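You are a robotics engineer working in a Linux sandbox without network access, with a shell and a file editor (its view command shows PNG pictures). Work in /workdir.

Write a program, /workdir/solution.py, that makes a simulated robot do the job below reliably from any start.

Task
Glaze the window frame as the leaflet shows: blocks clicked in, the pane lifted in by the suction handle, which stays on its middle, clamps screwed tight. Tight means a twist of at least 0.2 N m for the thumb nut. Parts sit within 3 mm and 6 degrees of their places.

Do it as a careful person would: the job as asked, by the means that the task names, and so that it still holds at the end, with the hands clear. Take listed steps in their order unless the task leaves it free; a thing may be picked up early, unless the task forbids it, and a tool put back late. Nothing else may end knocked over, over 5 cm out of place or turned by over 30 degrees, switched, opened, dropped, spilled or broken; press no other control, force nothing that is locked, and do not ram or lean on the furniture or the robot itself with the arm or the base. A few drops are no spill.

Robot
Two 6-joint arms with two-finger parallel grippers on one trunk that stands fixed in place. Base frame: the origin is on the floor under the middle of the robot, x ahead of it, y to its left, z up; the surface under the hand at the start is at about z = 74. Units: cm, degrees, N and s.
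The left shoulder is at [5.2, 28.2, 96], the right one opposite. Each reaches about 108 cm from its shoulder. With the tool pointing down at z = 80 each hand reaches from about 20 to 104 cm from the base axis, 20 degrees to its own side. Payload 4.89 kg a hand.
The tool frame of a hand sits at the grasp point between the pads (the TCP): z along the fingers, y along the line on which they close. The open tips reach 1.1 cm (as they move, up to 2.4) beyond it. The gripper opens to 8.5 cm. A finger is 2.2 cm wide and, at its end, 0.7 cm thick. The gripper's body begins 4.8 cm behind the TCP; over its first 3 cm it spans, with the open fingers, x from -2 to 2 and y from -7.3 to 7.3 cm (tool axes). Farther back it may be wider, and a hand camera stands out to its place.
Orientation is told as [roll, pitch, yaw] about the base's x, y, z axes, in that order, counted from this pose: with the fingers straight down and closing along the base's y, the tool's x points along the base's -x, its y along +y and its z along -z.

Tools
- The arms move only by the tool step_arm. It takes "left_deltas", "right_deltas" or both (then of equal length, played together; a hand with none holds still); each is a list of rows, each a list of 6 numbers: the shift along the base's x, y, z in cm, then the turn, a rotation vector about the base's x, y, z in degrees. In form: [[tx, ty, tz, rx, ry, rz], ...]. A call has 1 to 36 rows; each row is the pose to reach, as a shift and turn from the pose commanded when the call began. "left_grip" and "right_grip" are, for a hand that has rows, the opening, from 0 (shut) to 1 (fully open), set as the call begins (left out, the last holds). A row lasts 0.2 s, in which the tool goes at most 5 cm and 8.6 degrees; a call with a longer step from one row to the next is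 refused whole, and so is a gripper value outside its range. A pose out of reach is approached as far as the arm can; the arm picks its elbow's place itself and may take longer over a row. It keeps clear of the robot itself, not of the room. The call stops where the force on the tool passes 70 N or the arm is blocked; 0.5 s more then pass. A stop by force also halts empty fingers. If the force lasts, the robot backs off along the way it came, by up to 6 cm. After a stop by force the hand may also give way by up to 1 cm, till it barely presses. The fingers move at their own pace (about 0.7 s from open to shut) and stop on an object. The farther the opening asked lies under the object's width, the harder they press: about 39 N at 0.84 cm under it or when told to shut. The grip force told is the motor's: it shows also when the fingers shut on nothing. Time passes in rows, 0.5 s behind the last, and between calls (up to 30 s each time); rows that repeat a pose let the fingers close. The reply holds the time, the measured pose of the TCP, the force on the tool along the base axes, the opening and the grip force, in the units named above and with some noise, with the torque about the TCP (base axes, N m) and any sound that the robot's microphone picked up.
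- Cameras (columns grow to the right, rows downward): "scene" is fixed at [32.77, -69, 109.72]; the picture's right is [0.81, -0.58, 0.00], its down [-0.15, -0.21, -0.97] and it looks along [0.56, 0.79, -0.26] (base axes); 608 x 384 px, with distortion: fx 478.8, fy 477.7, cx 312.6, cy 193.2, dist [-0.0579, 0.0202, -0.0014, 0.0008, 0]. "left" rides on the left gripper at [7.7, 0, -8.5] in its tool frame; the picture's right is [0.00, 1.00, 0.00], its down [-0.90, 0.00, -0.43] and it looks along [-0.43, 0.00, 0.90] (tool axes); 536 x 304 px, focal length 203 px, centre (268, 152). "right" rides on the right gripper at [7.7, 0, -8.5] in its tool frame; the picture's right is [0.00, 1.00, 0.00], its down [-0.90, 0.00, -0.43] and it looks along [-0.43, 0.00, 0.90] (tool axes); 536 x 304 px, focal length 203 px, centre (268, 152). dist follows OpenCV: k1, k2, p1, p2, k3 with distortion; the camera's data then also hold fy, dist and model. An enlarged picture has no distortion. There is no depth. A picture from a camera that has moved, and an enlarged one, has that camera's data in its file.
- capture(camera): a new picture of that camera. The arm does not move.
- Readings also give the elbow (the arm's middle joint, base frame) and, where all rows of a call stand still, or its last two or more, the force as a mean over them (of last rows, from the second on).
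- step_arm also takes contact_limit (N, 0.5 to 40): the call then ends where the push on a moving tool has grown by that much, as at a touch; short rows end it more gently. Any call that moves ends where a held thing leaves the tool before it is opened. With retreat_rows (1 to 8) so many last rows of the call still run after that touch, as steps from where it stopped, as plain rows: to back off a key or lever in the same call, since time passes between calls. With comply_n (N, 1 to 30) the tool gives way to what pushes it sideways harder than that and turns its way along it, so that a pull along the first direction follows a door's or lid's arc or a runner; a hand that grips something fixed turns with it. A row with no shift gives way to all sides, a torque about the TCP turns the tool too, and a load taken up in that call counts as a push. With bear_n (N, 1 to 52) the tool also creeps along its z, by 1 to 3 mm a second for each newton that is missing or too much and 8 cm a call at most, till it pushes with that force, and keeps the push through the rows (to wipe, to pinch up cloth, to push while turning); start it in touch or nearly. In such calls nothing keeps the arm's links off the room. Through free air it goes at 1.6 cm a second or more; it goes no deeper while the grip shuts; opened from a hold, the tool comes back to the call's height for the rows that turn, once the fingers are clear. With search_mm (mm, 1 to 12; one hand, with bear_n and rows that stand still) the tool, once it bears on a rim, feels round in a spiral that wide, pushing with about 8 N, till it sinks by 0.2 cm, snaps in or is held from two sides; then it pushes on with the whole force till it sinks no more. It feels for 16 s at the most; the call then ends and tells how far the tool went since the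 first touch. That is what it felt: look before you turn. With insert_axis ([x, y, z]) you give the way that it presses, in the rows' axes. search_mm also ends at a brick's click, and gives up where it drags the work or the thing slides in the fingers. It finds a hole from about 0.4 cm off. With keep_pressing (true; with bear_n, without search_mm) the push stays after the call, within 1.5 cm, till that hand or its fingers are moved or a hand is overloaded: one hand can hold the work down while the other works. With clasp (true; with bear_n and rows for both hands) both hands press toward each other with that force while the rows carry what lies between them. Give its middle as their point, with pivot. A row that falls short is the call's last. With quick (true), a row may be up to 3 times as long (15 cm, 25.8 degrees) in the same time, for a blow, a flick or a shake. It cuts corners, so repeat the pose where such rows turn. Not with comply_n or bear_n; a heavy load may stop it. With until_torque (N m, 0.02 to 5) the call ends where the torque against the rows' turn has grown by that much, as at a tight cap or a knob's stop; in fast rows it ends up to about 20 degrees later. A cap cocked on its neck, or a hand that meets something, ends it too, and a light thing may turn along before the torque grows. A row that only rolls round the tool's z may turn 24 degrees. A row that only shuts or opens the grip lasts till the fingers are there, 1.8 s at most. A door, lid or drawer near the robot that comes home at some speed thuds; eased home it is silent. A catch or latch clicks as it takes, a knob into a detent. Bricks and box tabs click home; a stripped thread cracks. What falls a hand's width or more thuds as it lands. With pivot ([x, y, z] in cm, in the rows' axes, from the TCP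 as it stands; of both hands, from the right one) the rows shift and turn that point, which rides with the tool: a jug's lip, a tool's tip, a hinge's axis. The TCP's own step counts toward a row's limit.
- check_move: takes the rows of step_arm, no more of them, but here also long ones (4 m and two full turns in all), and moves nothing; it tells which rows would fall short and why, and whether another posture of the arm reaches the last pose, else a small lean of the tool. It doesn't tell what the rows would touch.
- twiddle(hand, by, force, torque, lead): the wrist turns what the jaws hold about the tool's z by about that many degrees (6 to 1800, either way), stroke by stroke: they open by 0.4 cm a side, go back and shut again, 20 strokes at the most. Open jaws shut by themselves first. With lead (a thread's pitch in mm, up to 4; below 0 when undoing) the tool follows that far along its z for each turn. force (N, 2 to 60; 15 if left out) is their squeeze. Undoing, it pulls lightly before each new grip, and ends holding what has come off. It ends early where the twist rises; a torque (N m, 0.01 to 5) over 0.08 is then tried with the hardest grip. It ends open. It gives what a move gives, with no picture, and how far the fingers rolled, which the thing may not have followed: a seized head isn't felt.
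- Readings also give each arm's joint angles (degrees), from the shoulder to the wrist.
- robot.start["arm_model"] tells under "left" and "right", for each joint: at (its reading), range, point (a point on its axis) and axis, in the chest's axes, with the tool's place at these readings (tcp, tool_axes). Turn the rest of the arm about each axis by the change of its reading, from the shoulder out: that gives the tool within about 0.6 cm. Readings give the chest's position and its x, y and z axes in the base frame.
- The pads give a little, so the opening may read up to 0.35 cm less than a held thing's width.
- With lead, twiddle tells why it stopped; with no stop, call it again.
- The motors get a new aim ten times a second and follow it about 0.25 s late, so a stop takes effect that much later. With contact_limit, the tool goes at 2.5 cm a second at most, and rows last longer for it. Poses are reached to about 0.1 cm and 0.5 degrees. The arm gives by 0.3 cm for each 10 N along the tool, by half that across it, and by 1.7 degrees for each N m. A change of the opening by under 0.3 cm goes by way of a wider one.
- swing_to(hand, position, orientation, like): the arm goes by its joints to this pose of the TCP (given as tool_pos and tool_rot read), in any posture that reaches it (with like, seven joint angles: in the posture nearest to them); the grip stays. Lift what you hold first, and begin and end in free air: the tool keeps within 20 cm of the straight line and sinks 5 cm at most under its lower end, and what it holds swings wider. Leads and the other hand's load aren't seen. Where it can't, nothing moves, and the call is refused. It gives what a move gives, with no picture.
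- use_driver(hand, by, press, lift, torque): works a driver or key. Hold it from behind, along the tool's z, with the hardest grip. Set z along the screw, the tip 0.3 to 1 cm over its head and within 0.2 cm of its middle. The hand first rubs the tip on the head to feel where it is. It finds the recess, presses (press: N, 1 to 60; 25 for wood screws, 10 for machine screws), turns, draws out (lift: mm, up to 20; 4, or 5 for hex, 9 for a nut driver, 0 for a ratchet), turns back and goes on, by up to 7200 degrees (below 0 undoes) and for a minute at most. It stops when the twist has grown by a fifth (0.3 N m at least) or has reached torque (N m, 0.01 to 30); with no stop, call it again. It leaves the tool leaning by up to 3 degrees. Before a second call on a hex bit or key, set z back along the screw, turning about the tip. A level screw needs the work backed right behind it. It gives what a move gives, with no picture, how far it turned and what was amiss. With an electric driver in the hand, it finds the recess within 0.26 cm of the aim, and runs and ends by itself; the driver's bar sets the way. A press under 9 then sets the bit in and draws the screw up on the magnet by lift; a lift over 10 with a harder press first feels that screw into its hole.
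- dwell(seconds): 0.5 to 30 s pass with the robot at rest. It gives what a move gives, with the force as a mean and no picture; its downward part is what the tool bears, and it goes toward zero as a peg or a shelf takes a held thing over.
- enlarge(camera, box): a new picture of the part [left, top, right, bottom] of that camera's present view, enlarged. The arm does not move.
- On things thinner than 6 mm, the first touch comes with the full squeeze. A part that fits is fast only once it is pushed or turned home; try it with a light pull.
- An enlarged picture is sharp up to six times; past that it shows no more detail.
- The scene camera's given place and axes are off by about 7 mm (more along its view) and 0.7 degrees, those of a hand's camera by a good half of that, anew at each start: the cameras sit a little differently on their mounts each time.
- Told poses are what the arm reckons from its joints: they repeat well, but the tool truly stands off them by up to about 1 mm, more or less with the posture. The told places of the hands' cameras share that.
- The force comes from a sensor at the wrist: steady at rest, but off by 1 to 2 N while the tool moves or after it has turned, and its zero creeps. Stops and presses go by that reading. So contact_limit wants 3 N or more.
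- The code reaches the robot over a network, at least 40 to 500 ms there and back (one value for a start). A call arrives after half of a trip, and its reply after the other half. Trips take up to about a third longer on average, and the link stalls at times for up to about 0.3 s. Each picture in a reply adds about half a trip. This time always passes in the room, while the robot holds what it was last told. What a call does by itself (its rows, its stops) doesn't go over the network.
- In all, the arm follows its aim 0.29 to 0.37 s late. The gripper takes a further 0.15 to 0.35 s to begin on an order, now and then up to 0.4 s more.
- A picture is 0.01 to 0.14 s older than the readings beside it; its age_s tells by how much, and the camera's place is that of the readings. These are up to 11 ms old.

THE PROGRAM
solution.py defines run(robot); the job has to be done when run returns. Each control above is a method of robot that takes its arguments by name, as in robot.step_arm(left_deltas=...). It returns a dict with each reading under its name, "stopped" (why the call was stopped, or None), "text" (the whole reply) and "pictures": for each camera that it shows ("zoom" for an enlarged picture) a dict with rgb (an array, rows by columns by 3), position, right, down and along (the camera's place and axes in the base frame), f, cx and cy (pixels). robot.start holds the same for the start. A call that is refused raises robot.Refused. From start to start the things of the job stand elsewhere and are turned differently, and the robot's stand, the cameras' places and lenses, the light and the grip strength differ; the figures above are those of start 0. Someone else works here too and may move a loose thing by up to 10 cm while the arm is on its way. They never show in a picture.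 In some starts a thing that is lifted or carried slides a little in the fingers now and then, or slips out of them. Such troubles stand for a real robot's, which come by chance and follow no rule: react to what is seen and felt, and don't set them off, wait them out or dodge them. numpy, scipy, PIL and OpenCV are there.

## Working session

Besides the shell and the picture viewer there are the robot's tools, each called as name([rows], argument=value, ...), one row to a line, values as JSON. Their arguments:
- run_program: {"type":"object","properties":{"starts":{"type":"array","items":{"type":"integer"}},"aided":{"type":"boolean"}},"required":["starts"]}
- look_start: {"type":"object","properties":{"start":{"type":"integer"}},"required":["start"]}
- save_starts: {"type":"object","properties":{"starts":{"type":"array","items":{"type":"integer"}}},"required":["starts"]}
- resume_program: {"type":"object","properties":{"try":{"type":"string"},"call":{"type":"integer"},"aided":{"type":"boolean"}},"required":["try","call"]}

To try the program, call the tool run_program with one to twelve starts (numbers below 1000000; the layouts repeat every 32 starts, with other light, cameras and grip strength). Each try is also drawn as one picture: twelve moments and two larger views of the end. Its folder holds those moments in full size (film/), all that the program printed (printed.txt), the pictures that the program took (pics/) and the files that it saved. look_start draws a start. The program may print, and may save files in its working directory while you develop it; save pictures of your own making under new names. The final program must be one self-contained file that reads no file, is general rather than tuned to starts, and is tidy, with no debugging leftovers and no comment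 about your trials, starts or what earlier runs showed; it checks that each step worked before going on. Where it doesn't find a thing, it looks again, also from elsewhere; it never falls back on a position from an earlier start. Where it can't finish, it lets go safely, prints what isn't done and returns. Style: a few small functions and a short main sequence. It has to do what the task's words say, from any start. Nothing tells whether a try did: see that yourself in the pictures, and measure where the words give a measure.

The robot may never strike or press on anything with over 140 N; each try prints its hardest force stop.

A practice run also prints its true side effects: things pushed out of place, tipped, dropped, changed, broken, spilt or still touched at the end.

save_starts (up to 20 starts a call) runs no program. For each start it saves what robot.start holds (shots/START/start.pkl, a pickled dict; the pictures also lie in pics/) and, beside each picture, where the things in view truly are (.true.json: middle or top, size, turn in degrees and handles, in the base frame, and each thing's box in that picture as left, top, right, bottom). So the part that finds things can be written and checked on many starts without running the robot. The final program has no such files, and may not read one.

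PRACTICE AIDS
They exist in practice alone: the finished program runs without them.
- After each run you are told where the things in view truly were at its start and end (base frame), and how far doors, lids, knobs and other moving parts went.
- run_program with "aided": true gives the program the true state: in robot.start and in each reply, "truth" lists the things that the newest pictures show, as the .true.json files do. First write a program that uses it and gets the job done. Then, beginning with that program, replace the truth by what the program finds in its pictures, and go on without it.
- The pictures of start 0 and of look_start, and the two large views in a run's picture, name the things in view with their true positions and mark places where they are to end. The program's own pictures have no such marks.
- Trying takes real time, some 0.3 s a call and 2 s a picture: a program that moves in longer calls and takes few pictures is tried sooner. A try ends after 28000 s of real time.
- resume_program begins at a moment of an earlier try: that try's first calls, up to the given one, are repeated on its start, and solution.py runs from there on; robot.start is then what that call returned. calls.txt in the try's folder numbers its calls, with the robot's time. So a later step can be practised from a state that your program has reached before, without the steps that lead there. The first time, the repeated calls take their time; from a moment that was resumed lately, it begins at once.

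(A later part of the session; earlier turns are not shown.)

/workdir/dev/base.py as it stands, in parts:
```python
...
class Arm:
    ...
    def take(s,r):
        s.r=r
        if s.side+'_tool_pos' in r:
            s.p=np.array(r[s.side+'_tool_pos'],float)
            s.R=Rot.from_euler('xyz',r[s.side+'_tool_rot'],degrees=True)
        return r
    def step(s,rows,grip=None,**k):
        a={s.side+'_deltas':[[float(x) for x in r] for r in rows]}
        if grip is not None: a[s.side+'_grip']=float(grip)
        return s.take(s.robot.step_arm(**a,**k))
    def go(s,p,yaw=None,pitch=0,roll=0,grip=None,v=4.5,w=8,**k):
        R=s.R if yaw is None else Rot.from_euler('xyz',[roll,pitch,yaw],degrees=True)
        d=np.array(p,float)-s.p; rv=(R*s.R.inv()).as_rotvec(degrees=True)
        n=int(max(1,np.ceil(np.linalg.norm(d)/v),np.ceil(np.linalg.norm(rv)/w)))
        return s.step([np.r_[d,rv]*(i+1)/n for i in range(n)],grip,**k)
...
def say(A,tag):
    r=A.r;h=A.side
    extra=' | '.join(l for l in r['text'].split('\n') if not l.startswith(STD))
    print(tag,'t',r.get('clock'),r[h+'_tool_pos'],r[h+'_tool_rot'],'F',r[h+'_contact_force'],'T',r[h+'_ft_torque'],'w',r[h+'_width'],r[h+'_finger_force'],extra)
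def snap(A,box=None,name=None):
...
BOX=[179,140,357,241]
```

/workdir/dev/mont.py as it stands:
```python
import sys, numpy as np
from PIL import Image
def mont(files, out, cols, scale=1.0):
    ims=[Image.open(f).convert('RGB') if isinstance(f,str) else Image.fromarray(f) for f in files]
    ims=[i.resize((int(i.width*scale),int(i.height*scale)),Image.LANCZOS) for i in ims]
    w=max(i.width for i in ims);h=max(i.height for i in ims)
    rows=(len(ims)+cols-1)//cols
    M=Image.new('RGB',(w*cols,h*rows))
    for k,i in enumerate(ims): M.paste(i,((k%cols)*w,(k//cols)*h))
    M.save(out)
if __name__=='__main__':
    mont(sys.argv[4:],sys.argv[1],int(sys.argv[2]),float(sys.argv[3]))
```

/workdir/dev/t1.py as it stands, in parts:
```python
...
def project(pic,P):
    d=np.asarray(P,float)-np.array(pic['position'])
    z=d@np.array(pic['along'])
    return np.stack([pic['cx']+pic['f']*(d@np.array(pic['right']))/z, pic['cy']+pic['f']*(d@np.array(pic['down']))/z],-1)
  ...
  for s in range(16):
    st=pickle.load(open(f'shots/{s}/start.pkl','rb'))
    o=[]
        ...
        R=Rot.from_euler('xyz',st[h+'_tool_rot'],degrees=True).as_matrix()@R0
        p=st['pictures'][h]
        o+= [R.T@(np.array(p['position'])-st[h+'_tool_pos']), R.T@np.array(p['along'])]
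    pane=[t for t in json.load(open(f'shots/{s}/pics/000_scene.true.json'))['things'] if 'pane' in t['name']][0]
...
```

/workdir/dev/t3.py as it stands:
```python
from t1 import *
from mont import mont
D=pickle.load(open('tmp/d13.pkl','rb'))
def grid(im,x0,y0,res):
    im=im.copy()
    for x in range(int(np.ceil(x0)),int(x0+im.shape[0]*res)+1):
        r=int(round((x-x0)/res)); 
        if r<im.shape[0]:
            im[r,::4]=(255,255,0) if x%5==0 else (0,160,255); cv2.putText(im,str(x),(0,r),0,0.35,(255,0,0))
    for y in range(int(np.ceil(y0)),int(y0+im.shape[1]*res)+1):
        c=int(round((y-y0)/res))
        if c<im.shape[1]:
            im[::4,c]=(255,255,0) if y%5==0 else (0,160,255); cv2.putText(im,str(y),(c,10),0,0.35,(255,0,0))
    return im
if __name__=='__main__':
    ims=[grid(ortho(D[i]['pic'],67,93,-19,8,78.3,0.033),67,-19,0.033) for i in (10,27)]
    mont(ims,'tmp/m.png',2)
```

View /workdir/tmp/m.png

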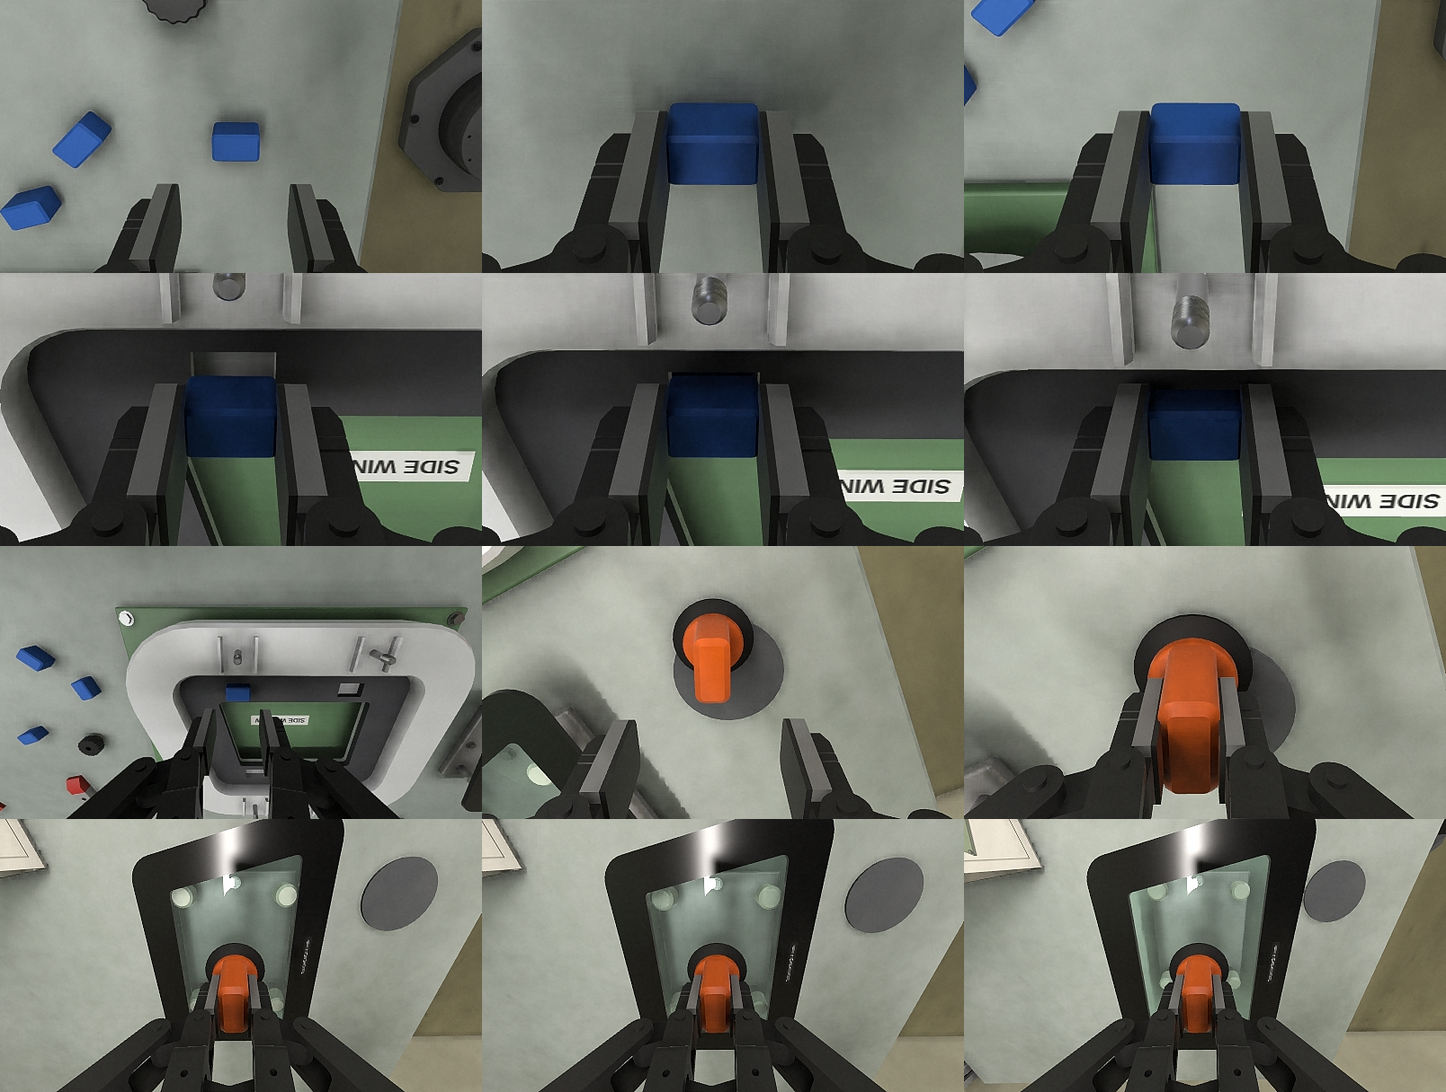

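```bash
cd /workdir; python3 - <<'E'
s=open('dev/base.py').read()
s=s.replace("""    print(tag,'t'""","""    extra=extra.replace("the force on the tool changed by as much as was asked; the commanded pose now lies on the row's line, as far along as the tool got",'CONTACT')
    print(tag,'t'""")
open('dev/base.py','w').write(s)
E
cat dev/base.py > solution.py; cat >> solution.py <<'E'
def run(robot):
    L=Arm(robot,'left'); R=Arm(robot,'right')
    L.go([60,40,100],0)
    F=np.array([80.5,-5,78])
    for k,((x,y,a),P) in enumerate(zip([(65.3,-30.7,89),(72.6,-30.9,-47),(76.1,-26.9,-75),(82.8,-36.1,19)],[(-5.7,-5),(-5.7,5.6),(5.7,-3),(5.7,5.6)])):
        R.go([x,y,86],a,grip=0.4); R.go([x,y,80],a)
        R.go([x,y,77.4],a); R.step(Z,0)
        R.go([x,y,86],a)
        P=F+[*P,0]
        R.go(P+[0,0,8],0); R.go(P+[0,0,4],0); R.go(P+[0,0,3.6],0); say(R,'hover')
        if k==1: R.step([[0.15,0.15,0,0,0,0]])
        if k==3: R.step([[-0.25,0.1,0,0,0,0]])
        if k in(1,2,3):
            R.step(Z*3,bear_n=14,search_mm=4); say(R,'search')
        else:
            R.step(Z*10,bear_n=14,comply_n=2); say(R,'bear')
        snap(R,BOX,'block')
        f=R.r['right_contact_force']
        R.step([[f[0]*.012,f[1]*.012,f[2]*.03,0,0,0]]*3); say(R,'relax')
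        R.step([[0,0,.1,0,0,0]]*3); say(R,'pull')
        if k==0:
            for i in range(6):
                R.step([[0,0,.1,0,0,0]]*3); say(R,'pull')
            R.step(Z*10,bear_n=14,comply_n=2); say(R,'bear')
            R.step([[0,0,.4,0,0,0]]*3); say(R,'relax')
        else: R.step([[0,0,-.1,0,0,0]]*3)
        R.step(Z,0.36); say(R,'open'); R.go(P+[0,0,8]); snap(R,None,'block')
    R.go([60,-35,95],0)
    H=np.array([67.8,19.4,79.0])
    L.go(H+[0,0,8],64,grip=0.6);L.go(H+[0,0,8],64)
    L.go(H,64); L.step(Z,0)
    L.go(H+[0,0,8],64)
    Q=np.array([84.5,27,78.9+4.7])
    L.go(Q+[0,0,3],90);L.go(Q+[0,0,.5],90); say(L,'hover')
    L.step(Z*8,bear_n=10); say(L,'bear')
    L.go(Q+[0,0,4],90,v=1); say(L,'lift')
    P=F+[0,1,1.2+4.7]
    L.go(P+[0,0,3.7],90,v=2);L.go(P+[0,0,1],90,v=1); say(L,'hover');snap(L,None,'pane')
    L.go(P+[0,0,-.5],90,v=.2,contact_limit=6);say(L,'touch');snap(L,None,'pane')
    L.step(Z,0.5); say(L,'open'); L.go(P+[0,0,8]); snap(L,None,'pane')
    L.go([60,40,100],0)
E
```

```text
(no output)
```

run_program(starts=[13], aided=true)

```text
start 13: the program ran to its end; ended at 140 s after 93 calls; force stops 0; side effects: none; picture: runs/006_start13/film.png
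truly, at the start (base frame, cm): black-edged pane middle [84.5, 26.3, 78.7], turned -90.0 degrees; suction handle middle [67.8, 19.4, 76.9], turned -116.0 degrees; glass clamp middle [97.0, -25.5, 74.6], turned 81.0 degrees; glass clamp middle [93.9, -34.2, 74.6], turned 104.0 degrees; glass clamp middle [104.4, -29.1, 74.6], turned 171.0 degrees; glass clamp middle [98.9, -51.8, 74.6], turned 27.0 degrees; setting block middle [76.1, -26.9, 74.8], turned -165.0 degrees; thumb nut middle [67.5, -37.6, 74.8], turned 15.0 degrees; setting block middle [72.6, -30.9, 74.8], turned -137.0 degrees; thumb nut middle [84.4, -29.1, 74.8], turned -38.0 degrees; setting block middle [65.3, -30.7, 74.8], turned -1.0 degrees; thumb nut middle [78.0, -48.5, 74.8], turned 121.0 degrees; setting block middle [82.8, -36.1, 74.8], turned -71.0 degrees; thumb nut middle [62.8, -46.0, 74.8], turned -140.0 degrees
truly, at the end (base frame, cm): black-edged pane middle [80.6, -4.6, 78.9], turned -90.0 degrees; suction handle middle [80.5, -4.0, 81.7], turned -90.0 degrees; glass clamp middle [97.0, -25.5, 74.6], turned 81.0 degrees; glass clamp middle [93.9, -34.2, 74.6], turned 104.0 degrees; glass clamp middle [104.4, -29.1, 74.6], turned 171.0 degrees; glass clamp middle [98.9, -51.8, 74.6], turned 27.0 degrees; setting block middle [86.2, -8.0, 77.9], turned -90.0 degrees; thumb nut middle [67.5, -37.6, 74.8], turned 15.0 degrees; thumb nut middle [84.4, -29.1, 74.8], turned -38.0 degrees; thumb nut middle [78.0, -48.5, 74.8], turned 121.0 degrees; setting block middle [86.2, 0.6, 77.9], turned -90.0 degrees; thumb nut middle [62.8, -46.0, 74.8], turned -140.0 degrees
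right hand): it sank and bears again, or is held from two sides; the commanded pose is now the measured one
   truth {'centre': [86.2, -8.0, 77.9], 'yaw': -90.0, 'tilt': 0, 'foot_top_z': [77.1, 78.7]}
relax t 78.4 [86.19, -7.97, 80.51] [-0.2, -0.1, 0.2] F [-0.1, 0.2, 0.6] T [-0.03, -0.02, 0.05] w 2.18 36.8 
pull t 79.8 [86.19, -7.97, 80.51] [-0.2, -0.1, 0.2] F [0.0, -0.1, -2.5] T [0.03, -0.01, 0.04] w 2.18 36.7 
open t 82.9 [86.19, -7.97, 80.51] [-0.2, -0.1, 0.2] F [-0.3, 0.1, 0.5] T [-0.02, -0.05, 0.02] w 3.07 0.1 
   truth {'centre': [86.2, -8.0, 77.9], 'yaw': -90.0, 'tilt': 0, 'foot_top_z': [77.1, 78.7]}
hover t 96.2 [86.28, 0.6, 81.53] [0.1, 0.0, -0.1] F [0.4, 0.0, 0.3] T [0.0, 0.05, 0.02] w 2.18 36.9 
search t 101.0 [86.14, 0.63, 80.45] [-0.4, -0.1, -0.1] F [0.3, 0.4, 2.1] T [-0.04, -0.07, 0.0] w 2.18 36.9 the right tool went since the first touch: [0.09, -0.09, -0.63] | heard: snap | stopped in row 3 (right hand): it sank and bears again, or is held from two sides; the commanded pose is now the measured one
   truth {'centre': [86.2, 0.6, 77.9], 'yaw': -90.0, 'tilt': 0, 'foot_top_z': [77.1, 78.7]}
relax t 102.5 [86.14, 0.63, 80.45] [-0.4, -0.1, -0.1] F [-0.4, -0.1, 0.2] T [-0.02, -0.06, 0.0] w 2.18 37.1 
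pull t 103.9 [86.14, 0.63, 80.45] [-0.4, -0.1, -0.1] F [0.1, 0.3, -2.1] T [-0.03, 0.0, 0.0] w 2.18 36.6 
open t 106.6 [86.14, 0.63, 80.45] [-0.4, -0.1, -0.1] F [0.1, 0.5, 0.1] T [-0.07, -0.03, 0.01] w 3.07 0.1 
   truth {'centre': [86.2, 0.6, 77.9], 'yaw': -90.0, 'tilt': 0, 'foot_top_z': [77.1, 78.7]}
hover t 121.2 [84.5, 26.94, 84.16] [0.0, -0.2, 90.0] F [-3.5, 0.9, 0.1] T [-0.12, -0.43, -0.03] w 1.81 36.3 
bear t 123.6 [84.5, 26.93, 83.6] [0.0, -0.2, 89.9] F [-6.0, 1.1, 10.1] T [-0.07, -0.32, -0.06] w 1.81 36.9 
lift t 125.3 [84.49, 27.05, 87.11] [-0.2, 0.1, 90.0] F [-3.6, 1.1, -3.5] T [-0.13, -0.47, -0.05] w 1.81 36.5 
hover t 130.7 [80.48, -4.01, 84.85] [-0.2, -0.2, 90.0] F [-3.7, 1.1, -2.8] T [-0.14, -0.48, -0.03] w 1.81 36.8 
   truth {'centre': [80.5, -4.7, 79.9], 'yaw': -90.0, 'tilt': 0, 'foot_top_z': [79.7, 80.2]}
touch t 133.4 [80.53, -4.02, 83.81] [0.1, -0.1, 90.0] F [0.2, 0.0, -1.9] T [0.01, 0.01, -0.01] w 1.81 37.4 stopped in row 8 (left hand): CONTACT
   truth {'centre': [80.6, -4.7, 78.9], 'yaw': -90.0, 'tilt': 0, 'foot_top_z': [78.7, 79.1]}
open t 135.1 [80.53, -4.02, 83.81] [0.1, -0.1, 90.0] F [-0.1, 0.6, 0.0] T [-0.08, 0.0, 0.0] w 4.29 0.0 
   truth {'centre': [80.6, -4.6, 78.9], 'yaw': -90.0, 'tilt': 0, 'foot_top_z': [78.7, 79.1]}
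```

```bash
cd /workdir; cat runs/006_start13/printed.txt | head -24; tail -1 runs/006_start13/calls.txt
```

```text
hover t 15.5 [74.78, -9.96, 81.53] [0.0, 0.1, -0.3] F [0.3, 0.1, 0.4] T [0.0, 0.04, 0.0] w 2.18 36.4 
bear t 18.2 [74.76, -9.98, 80.47] [0.1, -0.1, -0.3] F [-0.4, -0.5, 13.5] T [-0.06, 0.08, 0.0] w 2.18 36.8 heard: snap
   truth {'centre': [74.8, -10.0, 77.9], 'yaw': -91.0, 'tilt': 0, 'foot_top_z': [77.1, 78.7]}
relax t 19.7 [74.75, -9.99, 80.47] [0.3, -0.2, -0.2] F [3.6, 2.2, 6.0] T [0.04, -0.1, 0.01] w 2.18 36.4 
pull t 21.1 [74.75, -9.98, 80.47] [0.3, -0.2, -0.2] F [2.5, -0.3, 4.4] T [0.16, -0.1, 0.06] w 2.18 36.8 
pull t 22.5 [74.75, -9.98, 80.47] [0.3, -0.3, -0.2] F [5.2, 2.3, 1.6] T [0.13, -0.14, 0.04] w 2.18 36.7 
pull t 23.8 [74.75, -9.98, 80.47] [0.2, -0.2, -0.2] F [3.7, 0.5, -0.2] T [0.1, -0.15, 0.06] w 2.18 37.2 
pull t 25.2 [74.75, -9.98, 80.47] [0.2, -0.2, -0.2] F [3.9, 0.6, -2.7] T [0.12, -0.19, 0.06] w 2.18 36.8 
pull t 26.6 [74.74, -10.03, 80.65] [0.2, -0.1, -0.2] F [2.2, 1.7, -0.4] T [0.04, -0.05, 0.03] w 2.18 36.3 heard: pop
pull t 27.9 [74.73, -10.02, 80.72] [0.2, -0.1, -0.2] F [2.5, 1.7, -1.8] T [0.05, -0.13, 0.05] w 2.18 36.6 
pull t 29.3 [74.71, -10.01, 80.86] [0.1, -0.2, -0.2] F [3.6, 1.2, -1.5] T [0.01, -0.21, 0.07] w 2.18 37.0 
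bear t 32.1 [74.78, -9.99, 80.46] [0.1, 0.3, -0.2] F [0.5, -0.7, 13.3] T [0.02, -0.08, 0.06] w 2.18 36.5 heard: snap
relax t 33.4 [74.78, -9.99, 80.45] [0.0, 0.4, -0.2] F [3.3, 0.2, 5.6] T [-0.01, -0.05, 0.12] w 2.18 36.8 
open t 35.2 [74.78, -9.98, 80.45] [0.0, 0.4, -0.1] F [0.1, -0.2, 0.3] T [0.03, 0.0, 0.0] w 3.07 0.1 
   truth {'centre': [74.8, -10.0, 77.9], 'yaw': -91.0, 'tilt': 0, 'foot_top_z': [77.1, 78.7]}
hover t 48.7 [74.75, 0.65, 81.56] [0.1, 0.0, 0.2] F [0.1, -0.4, 0.3] T [0.06, 0.0, 0.01] w 2.18 36.8 
search t 54.1 [74.82, 0.63, 80.61] [0.0, -0.2, 0.1] F [0.6, -0.2, 2.0] T [0.03, -0.07, 0.04] w 2.18 37.3 the right tool went since the first touch: [-0.06, -0.19, -0.68] | heard: snap | stopped in row 3 (right hand): it sank and bears again, or is held from two sides; the commanded pose is now the measured one
   truth {'centre': [74.8, 0.6, 77.9], 'yaw': -90.0, 'tilt': 0, 'foot_top_z': [77.1, 78.7]}
relax t 56.6 [74.82, 0.63, 80.61] [0.0, -0.1, 0.1] F [0.0, 0.4, 0.0] T [-0.04, -0.03, 0.04] w 2.18 36.7 
pull t 57.9 [74.82, 0.63, 80.61] [-0.1, -0.1, 0.2] F [-2.1, -1.6, -1.2] T [-0.08, -0.06, 0.06] w 2.18 37.0 
open t 60.7 [74.91, 0.68, 80.61] [-0.1, 0.0, 0.2] F [-0.2, 0.1, -0.3] T [-0.02, -0.02, 0.03] w 3.07 0.0 
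   truth {'centre': [74.8, 0.6, 77.9], 'yaw': -90.0, 'tilt': 0, 'foot_top_z': [77.1, 78.7]}
hover t 74.2 [86.14, -8.02, 81.56] [-0.1, 0.0, 0.2] F [-0.1, -0.2, 0.1] T [0.04, -0.03, 0.01] w 2.18 36.9 
search t 76.9 [86.19, -7.98, 80.51] [-0.2, -0.1, 0.2] F [0.4, 0.7, 1.3] T [0.0, 0.04, 0.04] w 2.18 36.3 the right tool went since the first touch: [0.01, 0.04, -0.07] | heard: snap | stopped in row 3 (right hand): it sank and bears again, or is held from two sides; the commanded pose is now the measured one
93 139.5 s step_arm
```

```bash
cd /workdir; sed -i "s/    print(tag,'t'/    extra=extra.replace('; the commanded pose is now the measured one','')\n    print(tag,'t'/" dev/base.py; cat dev/base.py > solution.py; cat >> solution.py <<'E'
def run(robot):
    L=Arm(robot,'left'); R=Arm(robot,'right')
    F=np.array([80.5,-5,78])
    for (x,y,a),S,yaw in [((93.9,-34.2,14),(9.7,-3),0)]:
        u=np.array([np.cos(np.radians(a)),np.sin(np.radians(a)),0])
        C=np.array([x,y,74])+0.7*u
        R.go(C+[0,0,12],a,grip=0.45); R.go(C+[0,0,7],a); snap(R,[134,80,402,232],'clamp')
        R.go(C+[0,0,2.9],a); R.step(Z,0);say(R,'grip'); snap(R,BOX,'clamp')
        R.go(C+[0,0,14],a); say(R,'lift')
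        P=F+[*S,1.1+2.9]-[0.5,0,0]
        R.go(P+[0,0,6],0); R.go(P+[0,0,3],0); R.go(P+[0,0,2.6],0); say(R,'hover'); snap(R,BOX,'clamp')
        R.step([[0.15,0.15,0,0,0,0]])
        R.step(Z*3,bear_n=8,search_mm=4); say(R,'search');snap(R,BOX,'clamp')
        R.step(Z,0.4); say(R,'open'); R.go(P+[0,0,6]); snap(R,[134,80,402,232],'clamp')
    C=np.array([84.4,-29.1,74])
    R.go(C+[0,0,14],0,grip=0.5); R.go(C+[0,0,7],0); snap(R,[134,80,402,232],'nut')
    R.go(C+[0,0,2.8],0); R.step(Z,0);say(R,'grip'); snap(R,BOX,'nut')
    R.go(C+[0,0,14],0); say(R,'lift')
    P=F+[*S,3.25+2.8]
    R.go(P+[0,0,4],0); R.go(P+[0,0,1],0); R.go(P+[0,0,.6],0); say(R,'hover'); snap(R,BOX,'nut')
    R.step(Z*8,bear_n=5); say(R,'bear');snap(R,BOX,'nut')
    for i in range(4):
        R.take(robot.twiddle(hand='right',by=360 if i<2 else 1800,lead=1.0,torque=0.3)); say(R,'twiddle');snap(R,BOX,'nut')
        if R.r['stopped']: break
    R.go(P+[0,0,5],0);snap(R,[134,80,402,232],'nut')
E
```

```text
(no output)
```

resume_program(try="006_start13", call=93, aided=true)

```text
start 13: the program ran to its end; ended at 360 s after 40 calls; force stops 0; side effects: none; picture: runs/007_start13/film.png
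truly, at the start (base frame, cm): black-edged pane middle [84.5, 26.3, 78.7], turned -90.0 degrees; suction handle middle [67.8, 19.4, 76.9], turned -116.0 degrees; glass clamp middle [97.0, -25.5, 74.6], turned 81.0 degrees; glass clamp middle [93.9, -34.2, 74.6], turned 104.0 degrees; glass clamp middle [104.4, -29.1, 74.6], turned 171.0 degrees; glass clamp middle [98.9, -51.8, 74.6], turned 27.0 degrees; setting block middle [76.1, -26.9, 74.8], turned -165.0 degrees; thumb nut middle [67.5, -37.6, 74.8], turned 15.0 degrees; setting block middle [72.6, -30.9, 74.8], turned -137.0 degrees; thumb nut middle [84.4, -29.1, 74.8], turned -38.0 degrees; setting block middle [65.3, -30.7, 74.8], turned -1.0 degrees; thumb nut middle [78.0, -48.5, 74.8], turned 121.0 degrees; setting block middle [82.8, -36.1, 74.8], turned -71.0 degrees; thumb nut middle [62.8, -46.0, 74.8], turned -140.0 degrees
truly, at the end (base frame, cm): black-edged pane middle [80.6, -4.6, 78.9], turned -90.0 degrees; suction handle middle [80.5, -4.0, 81.7], turned -90.0 degrees; glass clamp middle [97.0, -25.5, 74.6], turned 81.0 degrees; glass clamp middle [88.9, -7.9, 79.7], turned 90.0 degrees; glass clamp middle [104.4, -29.1, 74.6], turned 171.0 degrees; glass clamp middle [98.9, -51.8, 74.6], turned 27.0 degrees; setting block middle [86.2, -8.0, 77.9], turned -90.0 degrees; thumb nut middle [67.5, -37.6, 74.8], turned 15.0 degrees; setting block middle [74.8, 0.6, 77.9], turned -90.0 degrees; thumb nut middle [90.2, -8.0, 81.1], turned -68.0 degrees; setting block middle [74.8, -10.0, 77.9], turned -91.0 degrees; thumb nut middle [78.0, -48.5, 74.8], turned 121.0 degrees; setting block middle [86.2, 0.6, 77.9], turned -90.0 degrees; thumb nut middle [62.8, -46.0, 74.8], turned -140.0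 degrees; leaflet middle [115.1, 0.0, 87.3], turned -80.0 degrees
], 'yaw': 90.0, 'tilt': 0, 'foot_top_z': [81.7, 82.9]}
search t 158.6 [89.64, -7.92, 82.04] [-0.1, 0.1, -0.1] F [0.2, 0.1, 1.4] T [-0.03, 0.04, 0.01] w 2.18 36.5 the right tool went since the first touch: [-0.23, -0.08, -2.09] | stopped in row 3 (right hand): it sank and bears again, or is held from two sides
   truth {'centre': [88.9, -7.9, 79.7], 'yaw': 90.0, 'tilt': 0, 'foot_top_z': [79.1, 80.3]}
open t 160.1 [89.64, -7.92, 82.04] [-0.1, 0.1, -0.1] F [-0.2, 0.0, 0.1] T [-0.02, -0.03, 0.02] w 3.4 0.1 
   truth {'centre': [88.9, -7.9, 79.7], 'yaw': 90.0, 'tilt': 0, 'foot_top_z': [79.1, 80.3]}
   truth {'centre': [84.4, -29.1, 74.8], 'yaw': -38.0, 'tilt': 0, 'foot_top_z': [74.0, 75.6]}
grip t 167.5 [84.38, -29.19, 76.77] [0.2, -0.2, -0.1] F [0.4, 0.5, 0.1] T [-0.07, 0.04, 0.01] w 2.59 36.9 
   truth {'centre': [84.3, -29.2, 74.8], 'yaw': -38.0, 'tilt': 1, 'foot_top_z': [74.0, 75.7]}
lift t 168.9 [84.41, -29.07, 88.01] [-0.2, 0.0, 0.4] F [0.4, 0.1, -0.4] T [-0.01, 0.06, -0.02] w 2.59 36.9 
hover t 173.3 [90.22, -8.0, 84.67] [-0.1, 0.2, -0.1] F [0.5, 0.4, 0.3] T [-0.06, 0.1, 0.01] w 2.59 36.5 
   truth {'centre': [90.2, -8.0, 82.7], 'yaw': -38.0, 'tilt': 1, 'foot_top_z': [81.9, 83.5]}
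bear t 175.8 [90.23, -7.99, 83.66] [0.1, 0.1, -0.1] F [-0.8, -0.1, 4.6] T [0.0, 0.09, 0.05] w 2.59 37.1 
   truth {'centre': [90.2, -8.0, 81.7], 'yaw': -38.0, 'tilt': 0, 'foot_top_z': [80.9, 82.5]}
twiddle t 206.5 [90.2, -7.96, 83.56] [-0.5, 0.5, 0.3] F [0.2, 0.3, 0.0] T [-0.05, 0.03, 0.01] w 3.89 0.2 fingers rolled: 360.0 | strokes: 4
   truth {'centre': [90.2, -8.0, 81.6], 'yaw': -39.0, 'tilt': 0, 'foot_top_z': [80.8, 82.4]}
twiddle t 237.2 [90.21, -7.93, 83.48] [-1.7, 0.9, 0.3] F [-0.3, -0.3, -0.3] T [0.03, -0.06, -0.01] w 3.89 0.1 fingers rolled: 360.0 | strokes: 4
   truth {'centre': [90.2, -8.0, 81.5], 'yaw': -43.0, 'tilt': 0, 'foot_top_z': [80.7, 82.3]}
twiddle t 307.8 [90.32, -7.92, 83.33] [0.7, -1.5, -139.4] F [1.0, 0.4, 0.3] T [-0.12, 0.22, -0.04] w 3.85 0.1 fingers rolled: 1040.0 | strokes: 7
   truth {'centre': [90.2, -8.0, 81.2], 'yaw': -5.0, 'tilt': 0, 'foot_top_z': [80.4, 82.0]}
twiddle t 357.9 [90.18, -7.98, 83.21] [-0.3, 1.4, 38.4] F [0.0, 0.2, -0.5] T [0.0, -0.08, 0.02] w 3.89 0.1 fingers rolled: 405.0 | strokes: 5 | stopped: the twist at the wrist rose to the torque asked for
   truth {'centre': [90.2, -8.0, 81.1], 'yaw': -68.0, 'tilt': 0, 'foot_top_z': [80.3, 81.9]}
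   truth {'centre': [90.2, -8.0, 81.1], 'yaw': -68.0, 'tilt': 0, 'foot_top_z': [80.3, 81.9]}
```

```bash
cd /workdir; d=$(ls -d runs/007*); head -c 1200 $d/printed.txt; cp $d/data.pkl tmp/d13c.pkl; python3 dev/mont.py tmp/m.png 3 0.9 $(ls $d/pics/*zoom.png); grep -n twid $d/calls.txt
```

```text
   truth {'centre': [93.9, -34.2, 74.6], 'yaw': 104.0, 'tilt': 0, 'foot_top_z': [74.0, 75.2]}
grip t 145.7 [94.58, -34.01, 76.93] [0.0, 0.2, 14.0] F [0.1, 0.1, 0.0] T [0.0, -0.02, 0.04] w 2.18 36.4 
   truth {'centre': [93.9, -34.2, 74.6], 'yaw': 104.0, 'tilt': 0, 'foot_top_z': [74.0, 75.2]}
lift t 147.2 [94.58, -34.03, 87.98] [-0.1, 0.0, 13.9] F [0.3, 0.3, -0.8] T [-0.04, 0.03, 0.01] w 2.18 37.0 
hover t 151.1 [89.71, -7.96, 84.61] [0.1, 0.0, 0.0] F [0.4, 0.2, 0.1] T [-0.04, 0.05, 0.02] w 2.18 37.1 
   truth {'centre': [89.0, -8.0, 82.3], 'yaw': 90.0, 'tilt': 0, 'foot_top_z': [81.7, 82.9]}
search t 158.6 [89.64, -7.92, 82.04] [-0.1, 0.1, -0.1] F [0.2, 0.1, 1.4] T [-0.03, 0.04, 0.01] w 2.18 36.5 the right tool went since the first touch: [-0.23, -0.08, -2.09] | stopped in row 3 (right hand): it sank and bears again, or is held from two sides
   truth {'centre': [88.9, -7.9, 79.7], 'yaw': 90.0, 'tilt': 0, 'foot_top_z': [79.1, 80.3]}
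open t 160.1 [89.64, -7.92, 82.04] [-0.1, 0.1, -0.1] F [-0.2, 0.0, 0.1] T [-0.02, -0.03, 0.02] w 3.4 0.1 
   truth {'centre': [88.9, -7.9, 79.7], 'yaw': 90.0, 'tilt': 0, 'foot_top_z': [79.1, 80.3]}
   truth {'centre': [84.4, -29.1, 74.8], 'yaw': -38.0, '124:124 206.5 s twiddle
126:126 237.2 s twiddle
128:128 307.8 s twiddle
130:130 357.9 s twiddle
```

View /workdir/tmp/m.png

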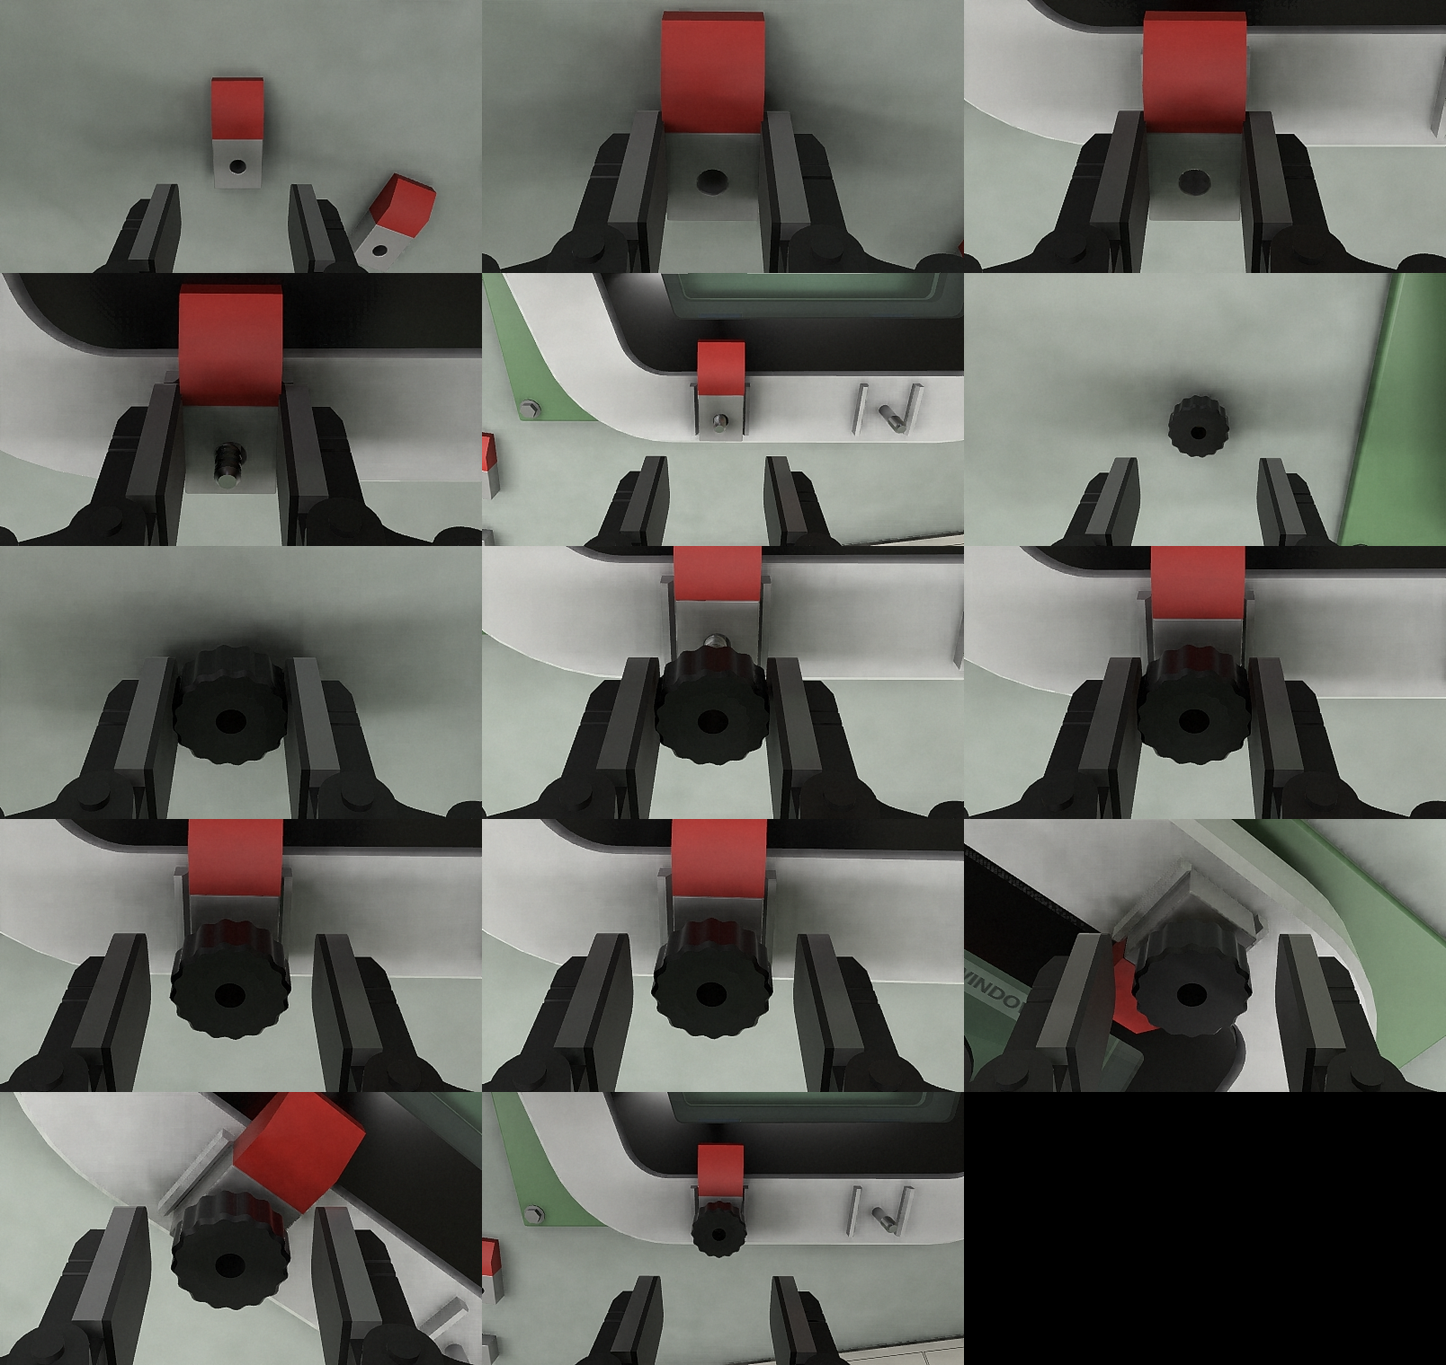

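```bash
cd /workdir; cat > dev/t6.py <<'E'
from t1 import *
from t3 import grid
from mont import mont
def pr(p,P):
    A=np.stack([p['right'],p['down'],p['along']],1);d=((P-p['position'])@A)
    K=np.array([[p['f'],0,p['cx']],[0,p.get('fy',p['f']),p['cy']],[0,0,1]])
    return cv2.projectPoints(d.reshape(-1,1,3),np.zeros(3),np.zeros(3),K,np.array(p['dist'],float))[0].reshape(P.shape[:2]+(2,)).astype(np.float32)
ims=[]
for s,h,ax,w in((2,'right',0,16),(3,'right',0,28),(14,'right',1,12)):
    st=pickle.load(open(f'shots/{s}/start.pkl','rb'));p=st['pictures']['scene'];t=np.array(st[h+'_tool_pos'])
    Z,X=np.meshgrid(np.arange(-34,4,.06),np.arange(-w,12,.06),indexing='ij')
    P=np.zeros(Z.shape+(3,))+t;P[...,ax]+=X;P[...,2]-=Z
    uv=pr(p,P);im=cv2.remap(p['rgb'],uv[...,0],uv[...,1],cv2.INTER_CUBIC)
    im=(255*(im/255.)**.55).astype(np.uint8)
    for x in range(-w,12,2):
        c=int((x+w)/.06);im[::5,c]=(0,100,255);cv2.putText(im,str(x),(c,10),0,.35,(255,0,0))
    for z in range(-2,34,2):
        r=int((34-z)/.06);im[r,::5]=(0,100,255);cv2.putText(im,str(z),(0,r),0,.35,(255,0,0))
    ims.append(im)
from PIL import Image
Image.fromarray(np.hstack(ims)).save('tmp/m.png')
E
python3 dev/t6.py
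```

```text
(no output)
```

View /workdir/tmp/m.png

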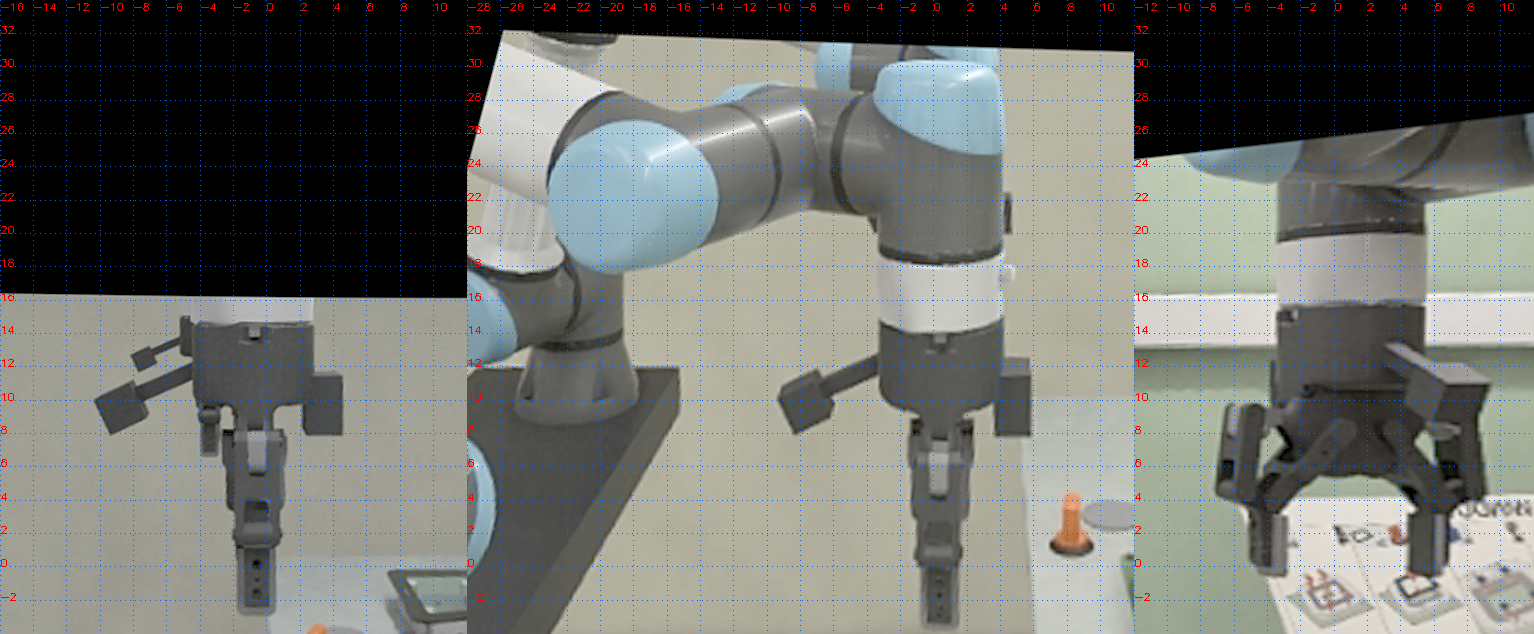

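```bash
cd /workdir; cat >> dev/base.py <<'E'
def stretch(side,p,R):
    z=R.apply([0,0,-1.]); s=1 if side=='left' else -1
    W=np.array(p)-24.2*z-[6,42*s,96]
    q=np.arctan2(W[1],W[0])+s*np.arcsin(13.4/np.hypot(*W[:2]))
    n=np.array([-np.sin(q),np.cos(q),0]); a=np.cross(z,n); a/=np.linalg.norm(a)
    return np.linalg.norm(W-10*a+s*13.4*n)
def E(yaw,lean): return Rot.from_euler('xyz',[0,-lean,yaw],degrees=True)
E
cat dev/base.py > solution.py; cat >> solution.py <<'E'
def run(robot):
    L=Arm(robot,'left'); R=Arm(robot,'right')
    F=np.array([80.5,-5,78])
    x,y,a=97,-25.5,-9;S=(9.7,5.6);th=20
    def off(a,th,d): return E(a,th).apply([0,0,d])
    u=E(a,0).apply([1,0,0])
    C=np.array([x,y,75])+0.7*u+off(a,th,2.3)
    R.go(C+[0,0,12],a,-th,grip=0.45); R.go(C+[0,0,7],a,-th); snap(R,[134,20,402,172],'clamp')
    R.go(C,a,-th); R.step(Z,0);say(R,'grip'); snap(R,BOX,'clamp')
    R.go(C+[0,0,12],a,-th); say(R,'lift')
    P=F+[*S,1.1+1]-[0.55,0,0]+off(0,th,2.3)
    R.go(P+[0,0,8],0,-th); R.go(P+[0,0,3],0,-th); R.go(P+[0,0,2.6],0,-th); say(R,'hover'); snap(R,BOX,'clamp')
    R.step([[0.15,0.15,0,0,0,0]])
    R.step(Z*3,bear_n=8,search_mm=4,insert_axis=[0,0,-1]); say(R,'search');snap(R,BOX,'clamp')
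    R.step(Z,0.4); say(R,'open'); R.go(P+[0,0,8])
    th=25
    N=F+[*S,2.9+1.05]
    ok=[a for a in range(-100,130,2) if stretch('right',N+off(a,th,1.9),E(a,th))<80.8]; a1,a0=ok[-1],ok[0]; print(a0,a1)
    a=(a0+a1)/2
    C=np.array([78,-48.5,75.05])+off(a,th,1.9)
    R.go(C+[0,0,12],a,-th,grip=0.5); R.go(C+[0,0,5],a,-th)
    R.go(C,a,-th); R.step(Z,0);say(R,'grip'); snap(R,BOX,'nut')
    R.go(C+[0,0,14],a,-th)
    P=N+off(a,th,1.9)
    R.go(P+[0,0,7],a,-th); R.go(P+[0,0,1.2],a,-th); R.go(P+[0,0,.8],a,-th); say(R,'hover'); snap(R,BOX,'nut')
    R.step([[0.12,-0.12,0,0,0,0]])
    R.step(Z*3,bear_n=6,search_mm=4,insert_axis=[0,0,-1]); say(R,'search');snap(R,BOX,'nut')
    def turn(a,b,step,lead=0,**k):
        n=int(np.ceil(abs(b-a)/step))
        return R.step([[0,0,lead*(b-a)/360*i/n,0,0,(b-a)*i/n] for i in range(1,n+1)],pivot=list(-off(a,th,1.9)),**k)
    R.step([[0,0,-.1,0,0,0]])
    for i in range(24):
        r=turn(a,a0,8.4,0.1,until_torque=0.3); say(R,f'turn {i}')
        if i<3 or i%4==0 or r['stopped']: snap(R,BOX,'nut')
        if r['stopped']: break
        R.step(Z,0.45)
        turn(a0,a1,16,quick=True)
        if i<3: say(R,'back')
        a=a1
        R.step(Z,0)
        if i<3: say(R,'grip')
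E
```

```text
(no output)
```

resume_program(try="007_start13", call=133, aided=true)

```text
start 13: the program ran to its end; ended at 562 s after 102 calls; force stops 0; side effects: sw clamp0 is still touched; sw nut2 is still touched; picture: runs/008_start13/film.png
truly, at the start (base frame, cm): black-edged pane middle [84.5, 26.3, 78.7], turned -90.0 degrees; suction handle middle [67.8, 19.4, 76.9], turned -116.0 degrees; glass clamp middle [97.0, -25.5, 74.6], turned 81.0 degrees; glass clamp middle [93.9, -34.2, 74.6], turned 104.0 degrees; glass clamp middle [104.4, -29.1, 74.6], turned 171.0 degrees; glass clamp middle [98.9, -51.8, 74.6], turned 27.0 degrees; setting block middle [76.1, -26.9, 74.8], turned -165.0 degrees; thumb nut middle [67.5, -37.6, 74.8], turned 15.0 degrees; setting block middle [72.6, -30.9, 74.8], turned -137.0 degrees; thumb nut middle [84.4, -29.1, 74.8], turned -38.0 degrees; setting block middle [65.3, -30.7, 74.8], turned -1.0 degrees; thumb nut middle [78.0, -48.5, 74.8], turned 121.0 degrees; setting block middle [82.8, -36.1, 74.8], turned -71.0 degrees; thumb nut middle [62.8, -46.0, 74.8], turned -140.0 degrees
truly, at the end (base frame, cm): black-edged pane middle [80.6, -4.6, 78.9], turned -90.0 degrees; suction handle middle [80.5, -4.0, 81.7], turned -90.0 degrees; glass clamp middle [88.9, 0.6, 79.7], turned 88.0 degrees; glass clamp middle [88.9, -7.9, 79.7], turned 90.0 degrees; glass clamp middle [104.4, -29.1, 74.6], turned 171.0 degrees; glass clamp middle [98.9, -51.8, 74.6], turned 27.0 degrees; setting block middle [86.2, -8.0, 77.9], turned -90.0 degrees; thumb nut middle [67.5, -37.6, 74.8], turned 15.0 degrees; thumb nut middle [90.2, -8.0, 81.1], turned -68.0 degrees; thumb nut middle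 [90.2, 0.6, 81.1], turned 91.0 degrees; setting block middle [86.2, 0.6, 77.9], turned -90.0 degrees; thumb nut middle [62.8, -46.0, 74.8], turned -140.0 degrees; leaflet middle [115.1, 0.0, 87.3], turned -80.0 degrees
] [0.1, -25.3, 95.9] F [-1.8, -0.7, 0.2] T [0.07, 0.13, 0.02] w 2.63 37.0 
turn 2 t 424.4 [89.6, 1.15, 83.38] [0.1, -25.1, -41.9] F [-1.2, -1.1, -2.0] T [-0.17, 0.18, -0.05] w 2.63 36.5 
   truth {'centre': [90.2, 0.6, 81.6], 'yaw': 134.0, 'tilt': 0, 'foot_top_z': [80.8, 82.4]}
back t 428.9 [90.35, -0.16, 83.41] [-0.2, -25.2, 96.1] F [-0.6, 0.3, 0.1] T [-0.02, -0.08, 0.0] w 3.81 0.2 
grip t 430.5 [90.28, -0.18, 83.35] [0.0, -25.3, 96.1] F [-3.6, -0.1, 0.3] T [-0.12, -0.04, -0.02] w 2.59 36.2 
turn 3 t 434.7 [89.6, 1.17, 83.34] [-0.4, -25.3, -42.1] F [0.3, -1.9, -2.1] T [-0.05, 0.34, -0.02] w 2.59 37.1 
turn 4 t 444.1 [89.63, 1.13, 83.31] [0.1, -25.3, -42.4] F [-4.4, -1.7, -1.2] T [0.06, 0.27, -0.1] w 2.55 37.0 
   truth {'centre': [90.2, 0.6, 81.5], 'yaw': -145.0, 'tilt': 0, 'foot_top_z': [80.7, 82.3]}
turn 5 t 454.4 [89.64, 1.1, 83.31] [0.2, -25.3, -42.2] F [-1.3, -0.9, -1.3] T [0.0, 0.39, -0.01] w 2.63 36.2 
turn 6 t 464.1 [89.59, 1.17, 83.29] [-0.2, -24.9, -41.9] F [-3.0, -1.7, -0.5] T [0.02, 0.3, 0.0] w 2.55 36.5 
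turn 7 t 474.0 [89.6, 1.1, 83.19] [0.1, -25.2, -42.3] F [-2.8, -3.5, -1.3] T [0.0, 0.35, -0.04] w 2.59 37.1 
turn 8 t 484.2 [89.62, 1.14, 83.17] [-0.3, -25.0, -42.0] F [-2.6, -1.1, -0.4] T [-0.04, 0.35, -0.08] w 2.63 36.7 
   truth {'centre': [90.2, 0.6, 81.4], 'yaw': 22.0, 'tilt': 0, 'foot_top_z': [80.6, 82.2]}
turn 9 t 494.3 [89.61, 1.15, 83.14] [-0.1, -25.0, -42.1] F [-4.5, -1.7, -0.3] T [-0.04, 0.32, -0.05] w 2.55 37.1 
turn 10 t 504.1 [89.64, 1.13, 83.06] [-0.3, -25.0, -41.9] F [-3.8, -1.8, -1.4] T [-0.09, 0.26, -0.02] w 2.63 36.6 
turn 11 t 514.6 [89.58, 1.16, 83.04] [-0.2, -25.1, -41.8] F [-1.2, 0.5, -0.2] T [-0.25, 0.46, -0.04] w 2.59 37.4 
turn 12 t 524.3 [89.61, 1.11, 82.99] [-0.2, -25.1, -41.6] F [-4.0, -2.6, -0.1] T [0.05, 0.3, -0.03] w 2.55 36.6 
   truth {'centre': [90.2, 0.6, 81.2], 'yaw': -174.0, 'tilt': 0, 'foot_top_z': [80.4, 82.0]}
turn 13 t 534.6 [89.61, 1.17, 82.96] [-0.3, -25.0, -41.6] F [-3.7, -2.2, -0.4] T [0.03, 0.37, -0.05] w 2.63 36.8 
turn 14 t 544.7 [89.58, 1.16, 82.93] [-0.3, -24.9, -41.6] F [0.4, 0.6, -1.3] T [-0.19, 0.56, 0.0] w 2.55 36.8 
turn 15 t 554.3 [89.61, 1.15, 82.93] [-0.4, -24.9, -41.7] F [-0.1, 1.0, -1.7] T [-0.22, 0.55, 0.02] w 2.59 36.8 
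turn 16 t 562.0 [89.7, 0.1, 82.93] [0.2, -25.2, 46.0] F [2.9, 0.7, -0.6] T [0.06, 0.08, -0.37] w 2.55 37.1 stopped in row 8 (right hand): the torque grew by the amount asked
   truth {'centre': [90.2, 0.6, 81.1], 'yaw': 91.0, 'tilt': 0, 'foot_top_z': [80.3, 81.9]}
```

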